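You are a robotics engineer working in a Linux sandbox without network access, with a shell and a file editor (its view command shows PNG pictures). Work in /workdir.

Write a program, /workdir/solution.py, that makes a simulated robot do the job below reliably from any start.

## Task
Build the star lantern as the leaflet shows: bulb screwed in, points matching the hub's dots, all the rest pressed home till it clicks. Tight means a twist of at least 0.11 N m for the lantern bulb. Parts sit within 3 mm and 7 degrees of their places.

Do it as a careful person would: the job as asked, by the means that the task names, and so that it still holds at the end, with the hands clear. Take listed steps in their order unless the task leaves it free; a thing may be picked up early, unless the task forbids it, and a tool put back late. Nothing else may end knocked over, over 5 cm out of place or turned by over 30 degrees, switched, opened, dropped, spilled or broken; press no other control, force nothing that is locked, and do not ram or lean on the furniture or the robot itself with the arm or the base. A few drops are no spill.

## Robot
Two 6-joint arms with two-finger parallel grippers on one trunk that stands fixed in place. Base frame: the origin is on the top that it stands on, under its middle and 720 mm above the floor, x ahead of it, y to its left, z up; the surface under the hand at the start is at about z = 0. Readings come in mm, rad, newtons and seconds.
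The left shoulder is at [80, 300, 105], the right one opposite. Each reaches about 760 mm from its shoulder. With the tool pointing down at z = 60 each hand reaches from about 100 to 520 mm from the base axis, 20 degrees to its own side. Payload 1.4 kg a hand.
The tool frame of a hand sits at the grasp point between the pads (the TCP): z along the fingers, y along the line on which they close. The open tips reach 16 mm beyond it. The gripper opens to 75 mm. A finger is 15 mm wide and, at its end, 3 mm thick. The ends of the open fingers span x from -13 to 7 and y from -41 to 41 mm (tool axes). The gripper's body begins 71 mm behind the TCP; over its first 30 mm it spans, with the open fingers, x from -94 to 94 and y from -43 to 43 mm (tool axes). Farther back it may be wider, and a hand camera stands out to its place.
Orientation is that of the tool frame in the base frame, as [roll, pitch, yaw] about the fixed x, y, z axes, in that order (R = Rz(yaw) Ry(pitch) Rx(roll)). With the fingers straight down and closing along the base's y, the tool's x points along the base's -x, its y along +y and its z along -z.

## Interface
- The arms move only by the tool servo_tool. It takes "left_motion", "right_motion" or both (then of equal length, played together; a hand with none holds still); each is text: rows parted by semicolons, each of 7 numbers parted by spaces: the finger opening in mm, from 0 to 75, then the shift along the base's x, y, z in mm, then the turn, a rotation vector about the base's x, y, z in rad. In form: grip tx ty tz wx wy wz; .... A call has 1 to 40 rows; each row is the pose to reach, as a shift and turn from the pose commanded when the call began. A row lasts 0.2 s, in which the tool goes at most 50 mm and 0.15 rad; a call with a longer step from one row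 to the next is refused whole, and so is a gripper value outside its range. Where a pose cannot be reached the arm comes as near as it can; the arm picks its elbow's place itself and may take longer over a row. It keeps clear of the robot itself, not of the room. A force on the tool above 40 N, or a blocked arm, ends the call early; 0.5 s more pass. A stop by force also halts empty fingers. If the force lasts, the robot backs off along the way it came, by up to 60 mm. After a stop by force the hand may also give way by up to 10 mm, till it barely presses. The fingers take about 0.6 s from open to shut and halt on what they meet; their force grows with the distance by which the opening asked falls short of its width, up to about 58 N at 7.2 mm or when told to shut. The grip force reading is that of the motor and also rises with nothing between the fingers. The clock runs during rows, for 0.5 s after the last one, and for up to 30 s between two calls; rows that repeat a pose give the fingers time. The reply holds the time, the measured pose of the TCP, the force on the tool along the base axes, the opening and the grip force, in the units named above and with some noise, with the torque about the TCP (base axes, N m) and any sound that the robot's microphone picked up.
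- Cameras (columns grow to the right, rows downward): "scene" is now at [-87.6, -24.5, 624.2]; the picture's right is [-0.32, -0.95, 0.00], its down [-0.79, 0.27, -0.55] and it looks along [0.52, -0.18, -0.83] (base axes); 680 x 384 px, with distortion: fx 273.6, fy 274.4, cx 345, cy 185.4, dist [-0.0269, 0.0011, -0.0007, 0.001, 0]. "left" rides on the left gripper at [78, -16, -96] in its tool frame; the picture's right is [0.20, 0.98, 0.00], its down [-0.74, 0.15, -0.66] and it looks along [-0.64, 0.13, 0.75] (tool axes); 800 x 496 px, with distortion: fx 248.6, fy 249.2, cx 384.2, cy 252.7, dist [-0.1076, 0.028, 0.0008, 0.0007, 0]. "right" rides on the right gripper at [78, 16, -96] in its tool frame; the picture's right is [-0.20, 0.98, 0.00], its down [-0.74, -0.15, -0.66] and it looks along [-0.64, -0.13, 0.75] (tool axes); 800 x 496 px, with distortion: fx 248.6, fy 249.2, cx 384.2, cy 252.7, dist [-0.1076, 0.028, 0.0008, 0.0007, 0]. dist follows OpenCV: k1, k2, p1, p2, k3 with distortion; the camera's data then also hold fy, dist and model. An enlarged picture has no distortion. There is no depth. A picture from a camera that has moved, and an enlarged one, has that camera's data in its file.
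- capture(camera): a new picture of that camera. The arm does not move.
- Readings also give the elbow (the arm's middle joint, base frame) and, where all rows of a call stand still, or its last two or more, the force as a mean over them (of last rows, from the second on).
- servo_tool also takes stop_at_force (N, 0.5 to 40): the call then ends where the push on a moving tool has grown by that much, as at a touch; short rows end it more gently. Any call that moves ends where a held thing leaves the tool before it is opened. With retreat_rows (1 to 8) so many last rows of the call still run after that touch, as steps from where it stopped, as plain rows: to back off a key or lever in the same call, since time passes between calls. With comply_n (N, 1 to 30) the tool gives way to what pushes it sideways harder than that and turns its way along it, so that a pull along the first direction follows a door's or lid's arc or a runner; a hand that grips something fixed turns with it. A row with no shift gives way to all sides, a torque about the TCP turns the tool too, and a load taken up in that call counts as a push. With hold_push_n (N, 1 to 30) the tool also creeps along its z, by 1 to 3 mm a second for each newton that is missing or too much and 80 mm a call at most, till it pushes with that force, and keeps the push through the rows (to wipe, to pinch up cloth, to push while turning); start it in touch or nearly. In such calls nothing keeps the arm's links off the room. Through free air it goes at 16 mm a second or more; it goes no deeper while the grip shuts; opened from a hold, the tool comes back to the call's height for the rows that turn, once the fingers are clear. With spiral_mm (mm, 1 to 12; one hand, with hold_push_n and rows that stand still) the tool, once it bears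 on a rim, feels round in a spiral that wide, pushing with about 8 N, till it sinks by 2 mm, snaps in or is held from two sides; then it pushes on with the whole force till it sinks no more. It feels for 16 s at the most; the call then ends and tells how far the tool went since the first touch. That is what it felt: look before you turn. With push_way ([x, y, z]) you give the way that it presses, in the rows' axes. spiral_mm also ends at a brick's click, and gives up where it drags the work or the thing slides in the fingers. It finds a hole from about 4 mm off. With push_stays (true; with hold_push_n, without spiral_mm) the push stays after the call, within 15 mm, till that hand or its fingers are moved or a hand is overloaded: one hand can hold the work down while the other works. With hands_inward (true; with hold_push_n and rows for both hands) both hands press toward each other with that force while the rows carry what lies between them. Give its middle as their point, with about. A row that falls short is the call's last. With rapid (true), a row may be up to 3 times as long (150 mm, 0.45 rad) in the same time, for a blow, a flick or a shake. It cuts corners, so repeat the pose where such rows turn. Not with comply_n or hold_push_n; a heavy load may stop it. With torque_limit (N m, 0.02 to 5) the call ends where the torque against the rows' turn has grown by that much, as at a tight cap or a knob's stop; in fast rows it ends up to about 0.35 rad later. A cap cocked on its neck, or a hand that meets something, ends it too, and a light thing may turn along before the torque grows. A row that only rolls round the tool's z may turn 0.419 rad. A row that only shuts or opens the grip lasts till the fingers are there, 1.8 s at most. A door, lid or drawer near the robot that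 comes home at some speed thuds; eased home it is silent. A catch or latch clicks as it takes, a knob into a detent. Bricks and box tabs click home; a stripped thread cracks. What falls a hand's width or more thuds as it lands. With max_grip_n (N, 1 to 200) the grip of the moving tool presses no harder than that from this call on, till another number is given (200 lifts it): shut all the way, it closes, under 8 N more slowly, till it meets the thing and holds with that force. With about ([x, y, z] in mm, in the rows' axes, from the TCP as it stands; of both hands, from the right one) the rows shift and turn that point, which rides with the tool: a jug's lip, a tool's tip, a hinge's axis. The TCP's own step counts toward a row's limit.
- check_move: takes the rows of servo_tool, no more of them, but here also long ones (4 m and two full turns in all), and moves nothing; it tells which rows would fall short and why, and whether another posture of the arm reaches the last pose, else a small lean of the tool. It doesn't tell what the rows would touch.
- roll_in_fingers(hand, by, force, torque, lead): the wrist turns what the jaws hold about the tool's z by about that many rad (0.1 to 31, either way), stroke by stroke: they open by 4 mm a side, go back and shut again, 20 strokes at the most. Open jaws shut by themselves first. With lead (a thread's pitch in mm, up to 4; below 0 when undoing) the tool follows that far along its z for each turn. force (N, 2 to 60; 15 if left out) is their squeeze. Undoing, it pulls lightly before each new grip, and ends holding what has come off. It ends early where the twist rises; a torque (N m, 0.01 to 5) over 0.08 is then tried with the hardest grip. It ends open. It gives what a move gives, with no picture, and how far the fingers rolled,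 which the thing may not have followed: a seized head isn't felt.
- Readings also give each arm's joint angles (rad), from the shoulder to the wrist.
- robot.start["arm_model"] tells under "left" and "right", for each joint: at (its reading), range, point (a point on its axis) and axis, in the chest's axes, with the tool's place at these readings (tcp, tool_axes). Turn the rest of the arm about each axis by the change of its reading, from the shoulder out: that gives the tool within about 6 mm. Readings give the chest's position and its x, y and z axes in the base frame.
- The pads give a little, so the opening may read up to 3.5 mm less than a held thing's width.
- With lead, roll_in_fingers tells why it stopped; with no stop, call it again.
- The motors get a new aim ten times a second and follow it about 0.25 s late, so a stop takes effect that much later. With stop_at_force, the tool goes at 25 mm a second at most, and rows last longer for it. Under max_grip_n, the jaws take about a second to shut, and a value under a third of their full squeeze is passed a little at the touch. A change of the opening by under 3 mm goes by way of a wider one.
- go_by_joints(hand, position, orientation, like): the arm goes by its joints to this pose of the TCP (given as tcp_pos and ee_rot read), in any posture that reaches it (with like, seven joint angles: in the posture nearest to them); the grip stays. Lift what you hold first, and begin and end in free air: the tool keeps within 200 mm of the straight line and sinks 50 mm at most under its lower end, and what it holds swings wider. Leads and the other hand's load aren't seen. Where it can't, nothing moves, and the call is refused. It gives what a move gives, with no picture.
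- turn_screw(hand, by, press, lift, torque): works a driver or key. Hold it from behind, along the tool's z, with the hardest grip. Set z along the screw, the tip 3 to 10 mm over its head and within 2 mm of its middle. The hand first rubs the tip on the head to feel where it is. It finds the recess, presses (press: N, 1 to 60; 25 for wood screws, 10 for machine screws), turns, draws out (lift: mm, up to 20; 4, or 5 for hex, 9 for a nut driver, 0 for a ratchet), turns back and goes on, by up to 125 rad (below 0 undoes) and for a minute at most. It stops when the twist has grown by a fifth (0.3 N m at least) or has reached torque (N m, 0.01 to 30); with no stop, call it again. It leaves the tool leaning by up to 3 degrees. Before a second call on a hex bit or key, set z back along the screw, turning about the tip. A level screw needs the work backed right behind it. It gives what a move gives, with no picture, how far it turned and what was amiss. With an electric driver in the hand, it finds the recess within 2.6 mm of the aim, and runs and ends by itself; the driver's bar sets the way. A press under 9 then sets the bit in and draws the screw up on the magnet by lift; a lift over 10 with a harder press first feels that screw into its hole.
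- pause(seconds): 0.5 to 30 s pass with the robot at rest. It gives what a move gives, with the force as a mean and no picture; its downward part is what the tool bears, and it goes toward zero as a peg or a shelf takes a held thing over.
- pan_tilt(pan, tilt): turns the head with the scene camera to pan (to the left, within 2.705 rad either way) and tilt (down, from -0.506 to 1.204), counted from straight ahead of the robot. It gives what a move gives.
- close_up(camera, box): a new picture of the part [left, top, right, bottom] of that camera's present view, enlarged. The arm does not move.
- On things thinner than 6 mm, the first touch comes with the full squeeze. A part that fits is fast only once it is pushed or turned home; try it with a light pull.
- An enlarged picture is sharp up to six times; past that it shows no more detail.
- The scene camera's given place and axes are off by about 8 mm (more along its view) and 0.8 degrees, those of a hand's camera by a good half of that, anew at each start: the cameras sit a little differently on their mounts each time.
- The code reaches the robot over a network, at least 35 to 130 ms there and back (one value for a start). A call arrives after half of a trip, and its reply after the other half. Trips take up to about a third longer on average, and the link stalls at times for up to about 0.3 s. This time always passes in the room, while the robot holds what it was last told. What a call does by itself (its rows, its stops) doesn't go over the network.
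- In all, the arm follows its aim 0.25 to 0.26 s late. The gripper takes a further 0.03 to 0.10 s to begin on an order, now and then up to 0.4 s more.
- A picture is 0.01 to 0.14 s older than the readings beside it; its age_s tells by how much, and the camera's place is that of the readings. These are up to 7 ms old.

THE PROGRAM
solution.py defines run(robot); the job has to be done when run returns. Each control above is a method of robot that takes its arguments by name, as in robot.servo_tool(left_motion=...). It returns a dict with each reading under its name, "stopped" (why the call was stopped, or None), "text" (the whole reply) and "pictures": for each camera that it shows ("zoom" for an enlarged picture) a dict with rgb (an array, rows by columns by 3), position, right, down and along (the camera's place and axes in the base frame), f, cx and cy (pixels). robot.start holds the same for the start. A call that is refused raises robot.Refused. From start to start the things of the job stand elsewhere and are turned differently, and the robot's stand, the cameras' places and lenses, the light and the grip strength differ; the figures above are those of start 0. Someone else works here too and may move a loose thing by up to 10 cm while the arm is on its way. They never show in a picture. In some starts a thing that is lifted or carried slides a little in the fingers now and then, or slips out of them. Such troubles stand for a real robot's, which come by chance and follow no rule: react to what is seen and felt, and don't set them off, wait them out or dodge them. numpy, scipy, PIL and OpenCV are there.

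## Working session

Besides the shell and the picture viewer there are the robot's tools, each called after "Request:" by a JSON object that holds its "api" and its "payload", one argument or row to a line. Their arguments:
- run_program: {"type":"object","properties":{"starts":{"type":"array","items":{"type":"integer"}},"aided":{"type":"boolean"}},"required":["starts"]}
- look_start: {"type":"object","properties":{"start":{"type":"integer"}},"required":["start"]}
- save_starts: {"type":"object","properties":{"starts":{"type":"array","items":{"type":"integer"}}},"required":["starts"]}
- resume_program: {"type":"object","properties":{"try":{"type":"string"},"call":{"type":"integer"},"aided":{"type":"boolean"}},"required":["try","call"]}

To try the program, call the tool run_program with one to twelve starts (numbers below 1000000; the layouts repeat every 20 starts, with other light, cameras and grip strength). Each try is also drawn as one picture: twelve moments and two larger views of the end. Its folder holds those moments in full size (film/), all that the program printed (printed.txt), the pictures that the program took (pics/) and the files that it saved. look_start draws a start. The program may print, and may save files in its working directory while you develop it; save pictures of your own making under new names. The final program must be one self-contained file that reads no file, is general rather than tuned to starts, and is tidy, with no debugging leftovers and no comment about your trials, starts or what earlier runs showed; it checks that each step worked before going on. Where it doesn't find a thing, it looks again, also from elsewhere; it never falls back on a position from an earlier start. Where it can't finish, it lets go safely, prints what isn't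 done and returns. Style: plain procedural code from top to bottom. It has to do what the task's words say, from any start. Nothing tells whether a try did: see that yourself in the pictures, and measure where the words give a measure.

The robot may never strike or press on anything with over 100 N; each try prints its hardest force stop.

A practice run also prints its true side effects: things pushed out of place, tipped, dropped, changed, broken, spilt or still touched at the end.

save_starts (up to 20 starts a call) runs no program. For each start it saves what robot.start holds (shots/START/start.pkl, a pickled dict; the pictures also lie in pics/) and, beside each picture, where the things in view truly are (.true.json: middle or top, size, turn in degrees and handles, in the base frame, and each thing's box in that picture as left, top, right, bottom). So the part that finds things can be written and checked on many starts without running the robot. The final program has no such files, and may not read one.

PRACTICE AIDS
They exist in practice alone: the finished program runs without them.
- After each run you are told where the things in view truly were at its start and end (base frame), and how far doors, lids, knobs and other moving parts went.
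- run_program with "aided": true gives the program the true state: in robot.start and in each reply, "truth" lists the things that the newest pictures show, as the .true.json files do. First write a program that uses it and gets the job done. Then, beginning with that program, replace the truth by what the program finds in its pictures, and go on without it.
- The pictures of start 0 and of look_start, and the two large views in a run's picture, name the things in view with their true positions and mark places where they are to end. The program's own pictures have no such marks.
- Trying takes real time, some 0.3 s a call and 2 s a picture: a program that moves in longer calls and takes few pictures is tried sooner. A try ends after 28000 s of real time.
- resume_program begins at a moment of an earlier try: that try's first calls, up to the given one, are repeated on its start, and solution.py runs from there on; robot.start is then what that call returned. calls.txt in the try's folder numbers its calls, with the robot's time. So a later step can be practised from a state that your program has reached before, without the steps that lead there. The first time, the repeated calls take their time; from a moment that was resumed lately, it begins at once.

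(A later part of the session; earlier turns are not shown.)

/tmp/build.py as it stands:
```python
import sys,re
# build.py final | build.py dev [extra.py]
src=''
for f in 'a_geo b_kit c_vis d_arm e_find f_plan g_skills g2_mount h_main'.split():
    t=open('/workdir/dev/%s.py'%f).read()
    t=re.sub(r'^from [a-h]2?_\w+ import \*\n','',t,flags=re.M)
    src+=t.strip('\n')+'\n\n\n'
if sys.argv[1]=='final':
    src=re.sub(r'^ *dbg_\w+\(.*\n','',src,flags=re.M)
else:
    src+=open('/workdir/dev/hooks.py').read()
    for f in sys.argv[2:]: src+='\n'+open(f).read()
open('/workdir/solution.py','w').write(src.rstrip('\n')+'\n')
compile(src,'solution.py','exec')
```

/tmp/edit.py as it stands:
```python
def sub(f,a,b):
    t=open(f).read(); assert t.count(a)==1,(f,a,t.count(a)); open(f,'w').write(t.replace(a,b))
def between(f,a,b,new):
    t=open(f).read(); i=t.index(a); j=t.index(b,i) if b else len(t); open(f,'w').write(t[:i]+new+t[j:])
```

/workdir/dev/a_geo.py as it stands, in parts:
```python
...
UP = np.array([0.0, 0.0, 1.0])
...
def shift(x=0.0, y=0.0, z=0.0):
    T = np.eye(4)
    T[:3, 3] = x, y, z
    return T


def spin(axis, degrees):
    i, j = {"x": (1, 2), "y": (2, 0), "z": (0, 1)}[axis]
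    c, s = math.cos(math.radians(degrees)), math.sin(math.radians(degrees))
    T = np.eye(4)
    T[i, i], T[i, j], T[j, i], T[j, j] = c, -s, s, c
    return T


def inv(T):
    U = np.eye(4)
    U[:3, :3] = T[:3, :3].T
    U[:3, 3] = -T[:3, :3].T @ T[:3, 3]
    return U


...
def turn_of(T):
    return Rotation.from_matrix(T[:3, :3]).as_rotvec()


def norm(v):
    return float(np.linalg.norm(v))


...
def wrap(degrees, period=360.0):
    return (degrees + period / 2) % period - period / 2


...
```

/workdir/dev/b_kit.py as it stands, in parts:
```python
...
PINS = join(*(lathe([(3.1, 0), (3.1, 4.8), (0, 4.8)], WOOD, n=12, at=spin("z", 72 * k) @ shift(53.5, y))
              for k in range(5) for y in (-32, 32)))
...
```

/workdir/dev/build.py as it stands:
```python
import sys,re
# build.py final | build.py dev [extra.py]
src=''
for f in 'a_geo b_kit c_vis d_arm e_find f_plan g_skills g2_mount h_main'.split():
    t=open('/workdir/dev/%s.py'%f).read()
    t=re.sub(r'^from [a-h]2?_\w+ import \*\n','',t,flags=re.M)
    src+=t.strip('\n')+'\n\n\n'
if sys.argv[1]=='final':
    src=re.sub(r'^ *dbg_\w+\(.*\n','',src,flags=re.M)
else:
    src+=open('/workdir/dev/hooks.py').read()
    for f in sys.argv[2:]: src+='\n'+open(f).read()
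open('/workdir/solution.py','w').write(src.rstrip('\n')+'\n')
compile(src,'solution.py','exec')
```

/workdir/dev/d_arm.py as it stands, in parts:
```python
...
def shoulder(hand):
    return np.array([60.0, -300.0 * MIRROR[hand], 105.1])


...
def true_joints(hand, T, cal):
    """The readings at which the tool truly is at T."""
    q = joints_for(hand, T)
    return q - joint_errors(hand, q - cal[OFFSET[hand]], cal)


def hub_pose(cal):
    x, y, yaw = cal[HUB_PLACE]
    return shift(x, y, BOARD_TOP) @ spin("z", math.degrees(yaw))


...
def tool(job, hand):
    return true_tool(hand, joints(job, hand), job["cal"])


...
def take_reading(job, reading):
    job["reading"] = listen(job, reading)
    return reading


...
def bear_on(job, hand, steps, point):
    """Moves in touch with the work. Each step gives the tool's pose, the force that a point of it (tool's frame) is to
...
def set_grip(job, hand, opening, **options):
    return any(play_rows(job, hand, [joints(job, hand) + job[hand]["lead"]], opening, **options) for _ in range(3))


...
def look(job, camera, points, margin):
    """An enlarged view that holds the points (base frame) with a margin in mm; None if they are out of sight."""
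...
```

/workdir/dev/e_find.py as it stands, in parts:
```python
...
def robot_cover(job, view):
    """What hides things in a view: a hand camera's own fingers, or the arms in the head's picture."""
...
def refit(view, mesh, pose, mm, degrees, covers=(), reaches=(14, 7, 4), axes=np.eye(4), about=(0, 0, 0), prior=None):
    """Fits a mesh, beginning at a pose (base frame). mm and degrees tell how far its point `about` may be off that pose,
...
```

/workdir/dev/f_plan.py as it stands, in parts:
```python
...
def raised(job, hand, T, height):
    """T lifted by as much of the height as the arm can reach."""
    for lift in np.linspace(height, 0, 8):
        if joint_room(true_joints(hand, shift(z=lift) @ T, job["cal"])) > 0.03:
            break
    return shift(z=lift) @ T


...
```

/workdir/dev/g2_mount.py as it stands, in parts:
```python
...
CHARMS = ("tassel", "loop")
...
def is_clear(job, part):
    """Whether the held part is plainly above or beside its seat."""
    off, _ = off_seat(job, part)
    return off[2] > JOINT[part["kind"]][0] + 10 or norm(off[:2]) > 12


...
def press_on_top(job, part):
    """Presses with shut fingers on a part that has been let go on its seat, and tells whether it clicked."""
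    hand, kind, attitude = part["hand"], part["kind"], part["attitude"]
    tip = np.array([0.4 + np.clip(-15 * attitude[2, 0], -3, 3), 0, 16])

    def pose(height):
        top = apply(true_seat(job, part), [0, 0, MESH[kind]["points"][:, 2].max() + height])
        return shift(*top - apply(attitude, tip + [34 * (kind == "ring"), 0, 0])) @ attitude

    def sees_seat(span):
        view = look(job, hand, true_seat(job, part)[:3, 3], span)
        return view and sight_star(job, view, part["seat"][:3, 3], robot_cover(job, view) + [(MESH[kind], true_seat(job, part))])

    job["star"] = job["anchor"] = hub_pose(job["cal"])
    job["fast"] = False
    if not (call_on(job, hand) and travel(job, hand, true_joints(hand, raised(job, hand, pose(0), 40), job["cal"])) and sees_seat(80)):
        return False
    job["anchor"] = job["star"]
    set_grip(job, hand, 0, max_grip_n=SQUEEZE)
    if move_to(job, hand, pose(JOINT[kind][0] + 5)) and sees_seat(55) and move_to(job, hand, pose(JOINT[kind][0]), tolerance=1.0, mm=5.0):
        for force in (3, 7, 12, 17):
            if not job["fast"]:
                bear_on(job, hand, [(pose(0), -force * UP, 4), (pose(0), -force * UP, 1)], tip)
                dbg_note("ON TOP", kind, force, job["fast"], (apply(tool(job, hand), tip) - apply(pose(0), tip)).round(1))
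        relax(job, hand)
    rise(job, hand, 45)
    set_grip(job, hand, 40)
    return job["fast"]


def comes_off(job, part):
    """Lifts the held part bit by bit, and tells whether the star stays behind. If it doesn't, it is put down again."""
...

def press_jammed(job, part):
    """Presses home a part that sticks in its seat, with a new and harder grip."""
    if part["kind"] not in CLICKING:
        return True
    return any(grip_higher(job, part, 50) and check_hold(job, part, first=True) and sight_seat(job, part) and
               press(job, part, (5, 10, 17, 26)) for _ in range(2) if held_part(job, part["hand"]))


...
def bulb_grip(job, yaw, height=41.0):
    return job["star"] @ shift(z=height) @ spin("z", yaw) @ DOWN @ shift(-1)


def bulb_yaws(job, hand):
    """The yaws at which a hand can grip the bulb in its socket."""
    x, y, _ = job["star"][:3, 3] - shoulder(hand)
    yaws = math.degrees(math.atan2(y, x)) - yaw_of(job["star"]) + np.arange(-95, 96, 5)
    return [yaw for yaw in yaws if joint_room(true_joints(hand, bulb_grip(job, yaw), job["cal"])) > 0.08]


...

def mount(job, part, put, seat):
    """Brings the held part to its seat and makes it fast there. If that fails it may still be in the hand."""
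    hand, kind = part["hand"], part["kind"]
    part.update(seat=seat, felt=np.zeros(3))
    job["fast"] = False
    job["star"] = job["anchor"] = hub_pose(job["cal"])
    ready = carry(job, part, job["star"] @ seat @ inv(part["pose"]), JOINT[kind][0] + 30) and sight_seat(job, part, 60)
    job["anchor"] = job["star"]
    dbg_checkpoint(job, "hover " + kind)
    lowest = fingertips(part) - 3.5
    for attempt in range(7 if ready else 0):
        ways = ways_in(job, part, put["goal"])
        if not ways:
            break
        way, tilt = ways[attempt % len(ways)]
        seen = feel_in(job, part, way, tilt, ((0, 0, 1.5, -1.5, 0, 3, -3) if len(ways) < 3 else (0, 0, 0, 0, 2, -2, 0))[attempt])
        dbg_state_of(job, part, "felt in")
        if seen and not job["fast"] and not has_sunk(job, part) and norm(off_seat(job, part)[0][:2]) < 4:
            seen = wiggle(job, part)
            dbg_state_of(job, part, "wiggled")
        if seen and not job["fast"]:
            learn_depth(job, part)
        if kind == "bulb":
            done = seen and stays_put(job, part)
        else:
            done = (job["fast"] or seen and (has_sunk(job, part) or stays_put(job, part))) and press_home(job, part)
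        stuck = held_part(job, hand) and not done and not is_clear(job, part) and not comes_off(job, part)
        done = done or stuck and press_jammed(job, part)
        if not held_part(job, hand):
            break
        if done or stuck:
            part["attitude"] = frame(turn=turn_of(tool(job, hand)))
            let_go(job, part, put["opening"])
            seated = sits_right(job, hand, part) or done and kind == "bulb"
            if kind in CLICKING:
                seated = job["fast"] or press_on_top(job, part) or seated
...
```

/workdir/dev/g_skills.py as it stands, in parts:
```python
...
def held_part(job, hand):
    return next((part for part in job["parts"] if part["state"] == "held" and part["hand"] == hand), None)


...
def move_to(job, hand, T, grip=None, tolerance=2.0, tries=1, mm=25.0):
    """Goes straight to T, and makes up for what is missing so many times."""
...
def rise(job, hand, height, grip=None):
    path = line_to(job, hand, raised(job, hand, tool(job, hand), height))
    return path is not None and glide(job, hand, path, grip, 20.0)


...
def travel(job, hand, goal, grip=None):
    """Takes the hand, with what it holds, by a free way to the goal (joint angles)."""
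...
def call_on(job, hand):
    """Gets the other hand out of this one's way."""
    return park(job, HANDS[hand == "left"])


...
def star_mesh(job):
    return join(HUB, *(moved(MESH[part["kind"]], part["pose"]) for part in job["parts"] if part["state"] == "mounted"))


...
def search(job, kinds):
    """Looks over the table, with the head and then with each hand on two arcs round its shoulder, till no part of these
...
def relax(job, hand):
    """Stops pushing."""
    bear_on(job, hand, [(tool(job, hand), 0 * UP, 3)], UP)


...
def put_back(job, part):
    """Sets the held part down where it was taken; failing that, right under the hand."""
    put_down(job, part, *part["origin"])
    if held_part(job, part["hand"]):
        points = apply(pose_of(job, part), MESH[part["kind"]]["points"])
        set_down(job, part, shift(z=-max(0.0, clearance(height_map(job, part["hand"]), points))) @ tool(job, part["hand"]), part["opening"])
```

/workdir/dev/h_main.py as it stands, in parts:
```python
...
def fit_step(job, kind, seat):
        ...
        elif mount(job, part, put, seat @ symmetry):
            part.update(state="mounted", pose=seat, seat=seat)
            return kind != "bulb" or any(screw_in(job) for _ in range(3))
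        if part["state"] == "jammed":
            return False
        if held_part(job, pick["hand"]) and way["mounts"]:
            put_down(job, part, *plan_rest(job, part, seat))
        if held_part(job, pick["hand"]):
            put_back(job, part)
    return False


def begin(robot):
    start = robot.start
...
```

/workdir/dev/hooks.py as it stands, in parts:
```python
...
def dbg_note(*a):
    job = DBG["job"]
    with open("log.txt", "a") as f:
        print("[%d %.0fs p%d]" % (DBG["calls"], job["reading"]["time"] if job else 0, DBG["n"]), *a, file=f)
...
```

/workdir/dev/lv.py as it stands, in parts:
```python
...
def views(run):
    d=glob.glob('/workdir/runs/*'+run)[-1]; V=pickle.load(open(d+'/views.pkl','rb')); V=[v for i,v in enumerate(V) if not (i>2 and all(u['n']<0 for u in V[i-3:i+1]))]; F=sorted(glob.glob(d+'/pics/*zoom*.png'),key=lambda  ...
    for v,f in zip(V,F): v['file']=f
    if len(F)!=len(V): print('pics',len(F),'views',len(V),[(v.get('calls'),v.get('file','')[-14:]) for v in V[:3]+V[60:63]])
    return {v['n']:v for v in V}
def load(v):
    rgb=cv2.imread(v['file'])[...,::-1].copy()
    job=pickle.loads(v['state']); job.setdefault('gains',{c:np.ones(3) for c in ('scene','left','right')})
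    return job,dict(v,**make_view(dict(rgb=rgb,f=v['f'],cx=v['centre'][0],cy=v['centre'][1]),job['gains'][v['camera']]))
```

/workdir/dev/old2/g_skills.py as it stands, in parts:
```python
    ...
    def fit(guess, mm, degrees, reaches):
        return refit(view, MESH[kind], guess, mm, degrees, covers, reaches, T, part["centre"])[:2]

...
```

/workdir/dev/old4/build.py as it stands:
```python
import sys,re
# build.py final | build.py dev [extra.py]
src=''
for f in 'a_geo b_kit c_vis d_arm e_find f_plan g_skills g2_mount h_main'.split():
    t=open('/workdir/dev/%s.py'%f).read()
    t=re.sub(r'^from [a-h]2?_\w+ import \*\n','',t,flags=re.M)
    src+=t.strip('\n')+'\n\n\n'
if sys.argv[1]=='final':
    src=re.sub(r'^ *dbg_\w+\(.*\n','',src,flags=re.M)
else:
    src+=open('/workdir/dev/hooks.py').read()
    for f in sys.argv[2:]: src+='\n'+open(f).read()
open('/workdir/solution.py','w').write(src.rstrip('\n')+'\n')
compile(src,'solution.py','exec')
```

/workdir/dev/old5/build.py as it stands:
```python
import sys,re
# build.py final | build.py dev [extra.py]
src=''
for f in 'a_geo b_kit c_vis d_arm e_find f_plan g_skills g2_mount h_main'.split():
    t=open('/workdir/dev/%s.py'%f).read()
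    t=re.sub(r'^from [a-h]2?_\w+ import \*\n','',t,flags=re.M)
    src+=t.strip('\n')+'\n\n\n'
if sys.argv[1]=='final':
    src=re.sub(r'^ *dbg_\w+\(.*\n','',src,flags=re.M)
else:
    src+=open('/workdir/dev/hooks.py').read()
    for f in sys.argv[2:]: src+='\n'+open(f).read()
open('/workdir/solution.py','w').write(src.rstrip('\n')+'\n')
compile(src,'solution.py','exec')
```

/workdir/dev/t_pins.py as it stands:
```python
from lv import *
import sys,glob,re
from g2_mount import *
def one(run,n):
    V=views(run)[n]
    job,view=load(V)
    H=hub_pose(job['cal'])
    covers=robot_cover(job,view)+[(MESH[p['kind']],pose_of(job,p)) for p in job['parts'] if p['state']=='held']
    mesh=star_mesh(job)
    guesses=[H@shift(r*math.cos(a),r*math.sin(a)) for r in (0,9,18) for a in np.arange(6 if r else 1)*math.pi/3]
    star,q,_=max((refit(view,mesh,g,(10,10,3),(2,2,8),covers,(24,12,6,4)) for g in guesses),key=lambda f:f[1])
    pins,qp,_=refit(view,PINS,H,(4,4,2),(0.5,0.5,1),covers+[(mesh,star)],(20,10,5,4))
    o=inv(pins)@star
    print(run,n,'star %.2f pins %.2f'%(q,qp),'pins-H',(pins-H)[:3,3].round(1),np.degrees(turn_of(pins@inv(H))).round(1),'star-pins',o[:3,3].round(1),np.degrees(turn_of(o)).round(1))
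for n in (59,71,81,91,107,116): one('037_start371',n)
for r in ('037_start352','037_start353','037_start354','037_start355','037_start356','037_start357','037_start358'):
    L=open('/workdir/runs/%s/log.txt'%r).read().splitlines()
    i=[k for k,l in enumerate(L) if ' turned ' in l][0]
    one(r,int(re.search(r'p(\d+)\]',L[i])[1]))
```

```bash
cd /workdir/dev; ./r <<'EOF'
from edit import *
sub('g2_mount.py','''def mount(job, part, put, seat):''','''def seems_astray(job):
    """Whether the star was seen farther from its place than the arms' errors explain."""
    off = inv(hub_pose(job["cal"])) @ job["star"]
    turn = np.degrees(turn_of(off))
    return norm(off[:2, 3]) > 7 or off[2, 3] > 3.5 or abs(turn[2]) > 1.8 or norm(turn[:2]) > 2


def sight_pins(job, hand):
    """Finds the star, even well off its place, and the pins. Gives its pose between them; None if either isn't seen."""
    H, mesh = hub_pose(job["cal"]), star_mesh(job)
    view = look(job, hand, H[:3, 3], 85)
    covers = robot_cover(job, view)
    guesses = [job["star"], H] + [H @ shift(r * math.cos(a), r * math.sin(a)) for r in (10, 22) for a in np.arange(6) * math.pi / 3]
    star, quality, _ = max((refit(view, mesh, guess, (10, 10, 3), (2, 2, 8), covers, (24, 12, 6, 4)) for guess in guesses),
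                           key=lambda fit: fit[1])
    pins, sure, _ = refit(view, PINS, H, (4, 4, 2), (0.5, 0.5, 1), covers + [(mesh, star)], (20, 10, 5, 4))
    dbg_note("PINS %.2f %.2f" % (quality, sure), (inv(pins) @ star)[:3, 3].round(1), np.degrees(turn_of(inv(pins) @ star)).round(1))
    if quality < 0.35 or sure < 0.5:
        return None
    job["star"] = star
    return pins @ shift(z=1)


def reseat_hub(job):
    """Looks whether the hub rides on its pins. If so, takes it by the bulb or its socket and rubs it in between them."""
    kinds = [part["kind"] for part in job["parts"] if part["state"] == "mounted"]
    height = 41.0 if "bulb" in kinds else 27.0
    job["star"] = hub_pose(job["cal"])
    ways = [(abs(wrap(yaw - 90, 180)) + norm(job["star"][:3, 3] - shoulder(arm)) / 20, arm, yaw)
            for arm in HANDS for yaw in bulb_yaws(job, arm)[2:-2]]
    if "dome" in kinds or not ways:
        return
    _, hand, yaw = min(ways)
    for attempt in range(5):
        above = true_joints(hand, raised(job, hand, bulb_grip(job, yaw), 40), job["cal"])
        home = sight_pins(job, hand) if call_on(job, hand) and travel(job, hand, above, 34) else None
        if home is None or norm((job["star"] - home)[:3, 3]) < 2 or not move_to(job, hand, bulb_grip(job, yaw, height)):
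            break
        set_grip(job, hand, 0, max_grip_n=40)
        hold = inv(job["star"]) @ tool(job, hand)
        for _ in range(2):
            move_to(job, hand, shift(z=4.5) @ home @ hold, tolerance=0.8, mm=6.0)
            seen = sight_pins(job, hand)
            home, hold = (home, hold) if seen is None else (seen, inv(job["star"]) @ tool(job, hand))
        sides = [np.array([math.cos(a), math.sin(a), 0]) * (1 - a / 24) for a in np.arange(24) * math.pi / 4]
        steps = [(shift(*(1 + attempt / 2) * side) @ home @ spin("z", math.sin(k)) @ hold, 1.5 * side - 3 * UP, 1) for k, side in enumerate(sides)]
        bear_on(job, hand, [(home @ hold, -2 * UP, 4), *steps, (home @ hold, -4 * UP, 3)], inv(hold)[:3, 3])
        relax(job, hand)
        set_grip(job, hand, 34)
        rise(job, hand, 40)


def mount(job, part, put, seat):''')
sub('g2_mount.py','''    job["anchor"] = job["star"]
    dbg_checkpoint''','''    if ready and kind not in CHARMS and seems_astray(job) and not part.get("waited"):
        ready, part["waited"] = False, True
    job["anchor"] = job["star"]
    dbg_checkpoint''')
sub('h_main.py','''            put_back(job, part)
    return False
''','''            put_back(job, part)
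        if way["mounts"]:
            reseat_hub(job)
    return False
''')
# B: lift check also where only a new sight of the part says that it is beside its seat
sub('g2_mount.py','''        way, tilt = ways[attempt % len(ways)]
''','''        (way, tilt), earlier = ways[attempt % len(ways)], dict(part)
''')
sub('g2_mount.py','''        stuck = held_part(job, hand) and not done and not is_clear(job, part) and not comes_off(job, part)
''','''        stuck = held_part(job, hand) and not done and sticks(job, part, earlier)
''')
sub('g2_mount.py','''def press_jammed(job, part):''','''def sticks(job, part, earlier):
    """Whether the held part would take the star along. That is tried even where it seems to have swung clear of its seat."""
    if not is_clear(job, part):
        return not comes_off(job, part)
    if is_clear(job, earlier) or comes_off(job, earlier):
        return False
    part["pose"] = earlier["pose"]
    return True


def press_jammed(job, part):''')
EOF
cat > e14.py <<'EOF'
def restore(robot, run, n):
    V = [v for v in pickle.load(open("/workdir/runs/%s/views.pkl" % run, "rb")) if v["n"] == n][0]
    job = pickle.loads(V["state"])
    lens = pickle.load(open(sorted(__import__("glob").glob("/workdir/runs/%s/state_*.pkl" % run))[0], "rb"))["lens"]
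    robot.start = dict(robot.start, pictures=lens)
    job["robot"] = robot
    take_reading(job, robot.pause(seconds=0.5))
    return job
def dev_run(robot):
    job = restore(robot, "037_start371", 76)
    reseat_hub(job)
EOF
python3 build.py dev e14.py; sed -n 208,213p ../runs/037_start371/calls.txt
cat > t_pins2.py <<'EOF'
exec(open('t_pins.py').read().split('for n in (59')[0])
for r in ('037_start352','037_start353','037_start354','037_start355','037_start356','037_start357','037_start358','036_start341'):
    L=open('/workdir/runs/%s/log.txt'%r).read().splitlines()
    for l in [l for l in L if 'RESULT ring' in l]+[l for l in L if 'RESULT green' in l][-1:]:
        one(r,int(re.search(r'p(\d+)\]',l)[1]))
EOF
python3 t_pins2.py
```

```text
208 295.8 s servo_tool
209 296.9 s servo_tool
210 297.9 s servo_tool
211 299.5 s servo_tool
212 299.6 s close_up
213 302.4 s servo_tool
037_start352 132 star 0.44 pins 0.85 pins-H [-0.4 -0.3  0.5] [ 0.1  0.1 -0.1] star-pins [-0.4 -0.1  1.5] [0.  0.2 0.2]
037_start352 123 star 0.52 pins 0.71 pins-H [-0.2  0.2 -0.5] [ 0. -0. -0.] star-pins [0.2 0.2 0.8] [0.2 0.3 0.5]
037_start353 156 star 0.47 pins 0.89 pins-H [-0.3 -1.7 -1.4] [ 0.1 -0.  -0.1] star-pins [0.  0.3 1.4] [-0.2  0.2  0.1]
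037_start353 147 star 0.58 pins 0.70 pins-H [-0.5  0.5 -0.1] [-0. -0. -0.] star-pins [0.3 0.5 0.7] [-0.   0.2 -0. ]
037_start354 170 star 0.40 pins 0.83 pins-H [-1.   0.9 -2.6] [-0.1  0.  -0.2] star-pins [ 0.3 -0.   0.7] [-0.1 -0.2 -0.2]
037_start354 161 star 0.47 pins 0.58 pins-H [-1.9 -0.7 -3.6] [-0.  -0.3 -0. ] star-pins [0.1 0.1 1.5] [-0.4 -1.2 -0.7]
037_start355 170 star 0.39 pins 0.82 pins-H [-0.4  0.6 -0.4] [ 0.  -0.2  0.1] star-pins [0.4 0.3 0.5] [-0.2 -0.7 -0.1]
037_start355 161 star 0.45 pins 0.65 pins-H [-0.3  0.7  0.1] [ 0.1 -0.1 -0. ] star-pins [0.6 0.7 0.7] [-0.7  0.4 -0.9]
037_start356 157 star 0.42 pins 0.87 pins-H [ 0.2 -0.9 -0.2] [ 0.2 -0.1 -0. ] star-pins [ 0.1 -0.4  0.6] [-0.2 -0.3 -0.2]
037_start356 148 star 0.53 pins 0.71 pins-H [ 0.1 -0.6  0.2] [ 0.1 -0.  -0.2] star-pins [0.5 0.5 0.7] [ 0.   0.  -0.4]
037_start357 157 star 0.44 pins 0.92 pins-H [-0.3  0.3  1.2] [-0.1  0.3  0.2] star-pins [0.4 0.4 1.1] [-0.2 -0.  -0.2]
037_start357 148 star 0.53 pins 0.71 pins-H [-0.   0.3 -0.6] [-0.   0.  -0.1] star-pins [0.7 0.9 0.6] [-0.3  0.3 -0.3]
037_start358 145 star 0.39 pins 0.80 pins-H [-0.1  0.1  0.7] [0.1 0.2 0. ] star-pins [0.5 0.1 0.1] [ 0.1 -0.4 -0.2]
037_start358 136 star 0.54 pins 0.72 pins-H [-0.3  0.1  0.1] [-0.1  0.1  0.1] star-pins [1.  0.2 0.4] [ 0.3 -0.1 -0.2]
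036_start341 179 star 0.46 pins 0.89 pins-H [-0.7  0.3  1. ] [-0.   0.3  0. ] star-pins [0.1 0.3 0.9] [-0.2  0.1  0.2]
036_start341 170 star 0.56 pins 0.71 pins-H [-0.5  0.8 -0.6] [-0.1 -0.  -0. ] star-pins [0.3 0.5 0.8] [0.1 0.3 0.4]
```

Request:
{"api": "resume_program", "payload": {
  "try": "037_start371",
  "call": 212
}}

```text
start 371: the program ran to its end; ended at 322 s after 17 calls; force stops 0; side effects: none; picture: runs/038_start371/film.png
truly, at the start (base frame, mm): red star point middle [450.0, 236.0, 22.0], turned 121.0 degrees; yellow star point middle [459.0, 59.0, 22.0], turned 5.0 degrees; yellow star point middle [320.0, 297.0, 18.0], turned 80.0 degrees; green star point middle [137.0, 154.0, 13.0], turned -10.0 degrees; green star point middle [94.0, -112.0, 13.0], turned -161.0 degrees; lantern bulb middle [247.0, -506.0, 17.0], turned 4.0 degrees; short battery middle [497.0, -181.0, 24.0], turned 39.0 degrees; short battery middle [480.0, -209.0, 24.0], turned -94.0 degrees; locking ring middle [405.0, -315.0, 19.0], turned -90.0 degrees; lantern dome middle [201.0, -343.0, 36.0], turned -149.0 degrees; tassel middle [195.0, -236.0, 12.0], turned -155.0 degrees; tassel middle [262.0, -57.0, 18.0], turned 32.0 degrees; hanging loop middle [276.0, -430.0, 30.0], turned -90.0 degrees; lantern hub middle [377.0, -100.0, 19.0], turned -90.0 degrees; black project board middle [385.0, -100.0, 15.0], turned -90.0 degrees; star lantern leaflet middle [653.0, -410.0, 133.0], turned -90.0 degrees
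truly, at the end (base frame, mm): red star point middle [450.0, 237.0, 22.0], turned 121.0 degrees; yellow star point middle [459.0, 60.0, 22.0], turned 5.0 degrees; yellow star point middle [320.0, 298.0, 18.0], turned 79.0 degrees; green star point middle [137.0, 154.0, 13.0], turned -10.0 degrees; green star point middle [94.0, -112.0, 13.0], turned -161.0 degrees; lantern bulb middle [383.0, -99.0, 34.0], turned 99.0 degrees; short battery middle [494.0, -180.0, 24.0], turned 42.0 degrees; short battery middle [480.0, -208.0, 24.0], turned -94.0 degrees; locking ring middle [405.0, -314.0, 19.0], turned -90.0 degrees; tassel middle [262.0, -56.0, 18.0], turned 32.0 degrees; lantern hub middle [377.0, -99.0, 19.0], turned -90.0 degrees; black project board middle [385.0, -99.0, 15.0], turned -90.0 degrees; small yellow t-shirt middle [656.0, -21.0, 32.0], its own corners (two of the hem, then the upper outer ends) [[577.0, -25.0, 1.0], [649.0, -17.0, 1.0], [705.0, -119.0, 1.0], [601.0, 56.0, 1.0]], the middle of its top edge [740.0, -44.0, 5.0], 21% lying open; star lantern leaflet middle [653.0, -410.0, 133.0], turned -90.0 degrees
```

```bash
cd /workdir/dev; python3 build.py final; python3 lint.py; grep -n "dbg\|tbulb\|open(" ../solution.py; wc ../solution.py
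```

```text
unused top: ['run']
2404 lines; longest 147 over 140: 1
  2404  16090 119930 ../solution.py
```

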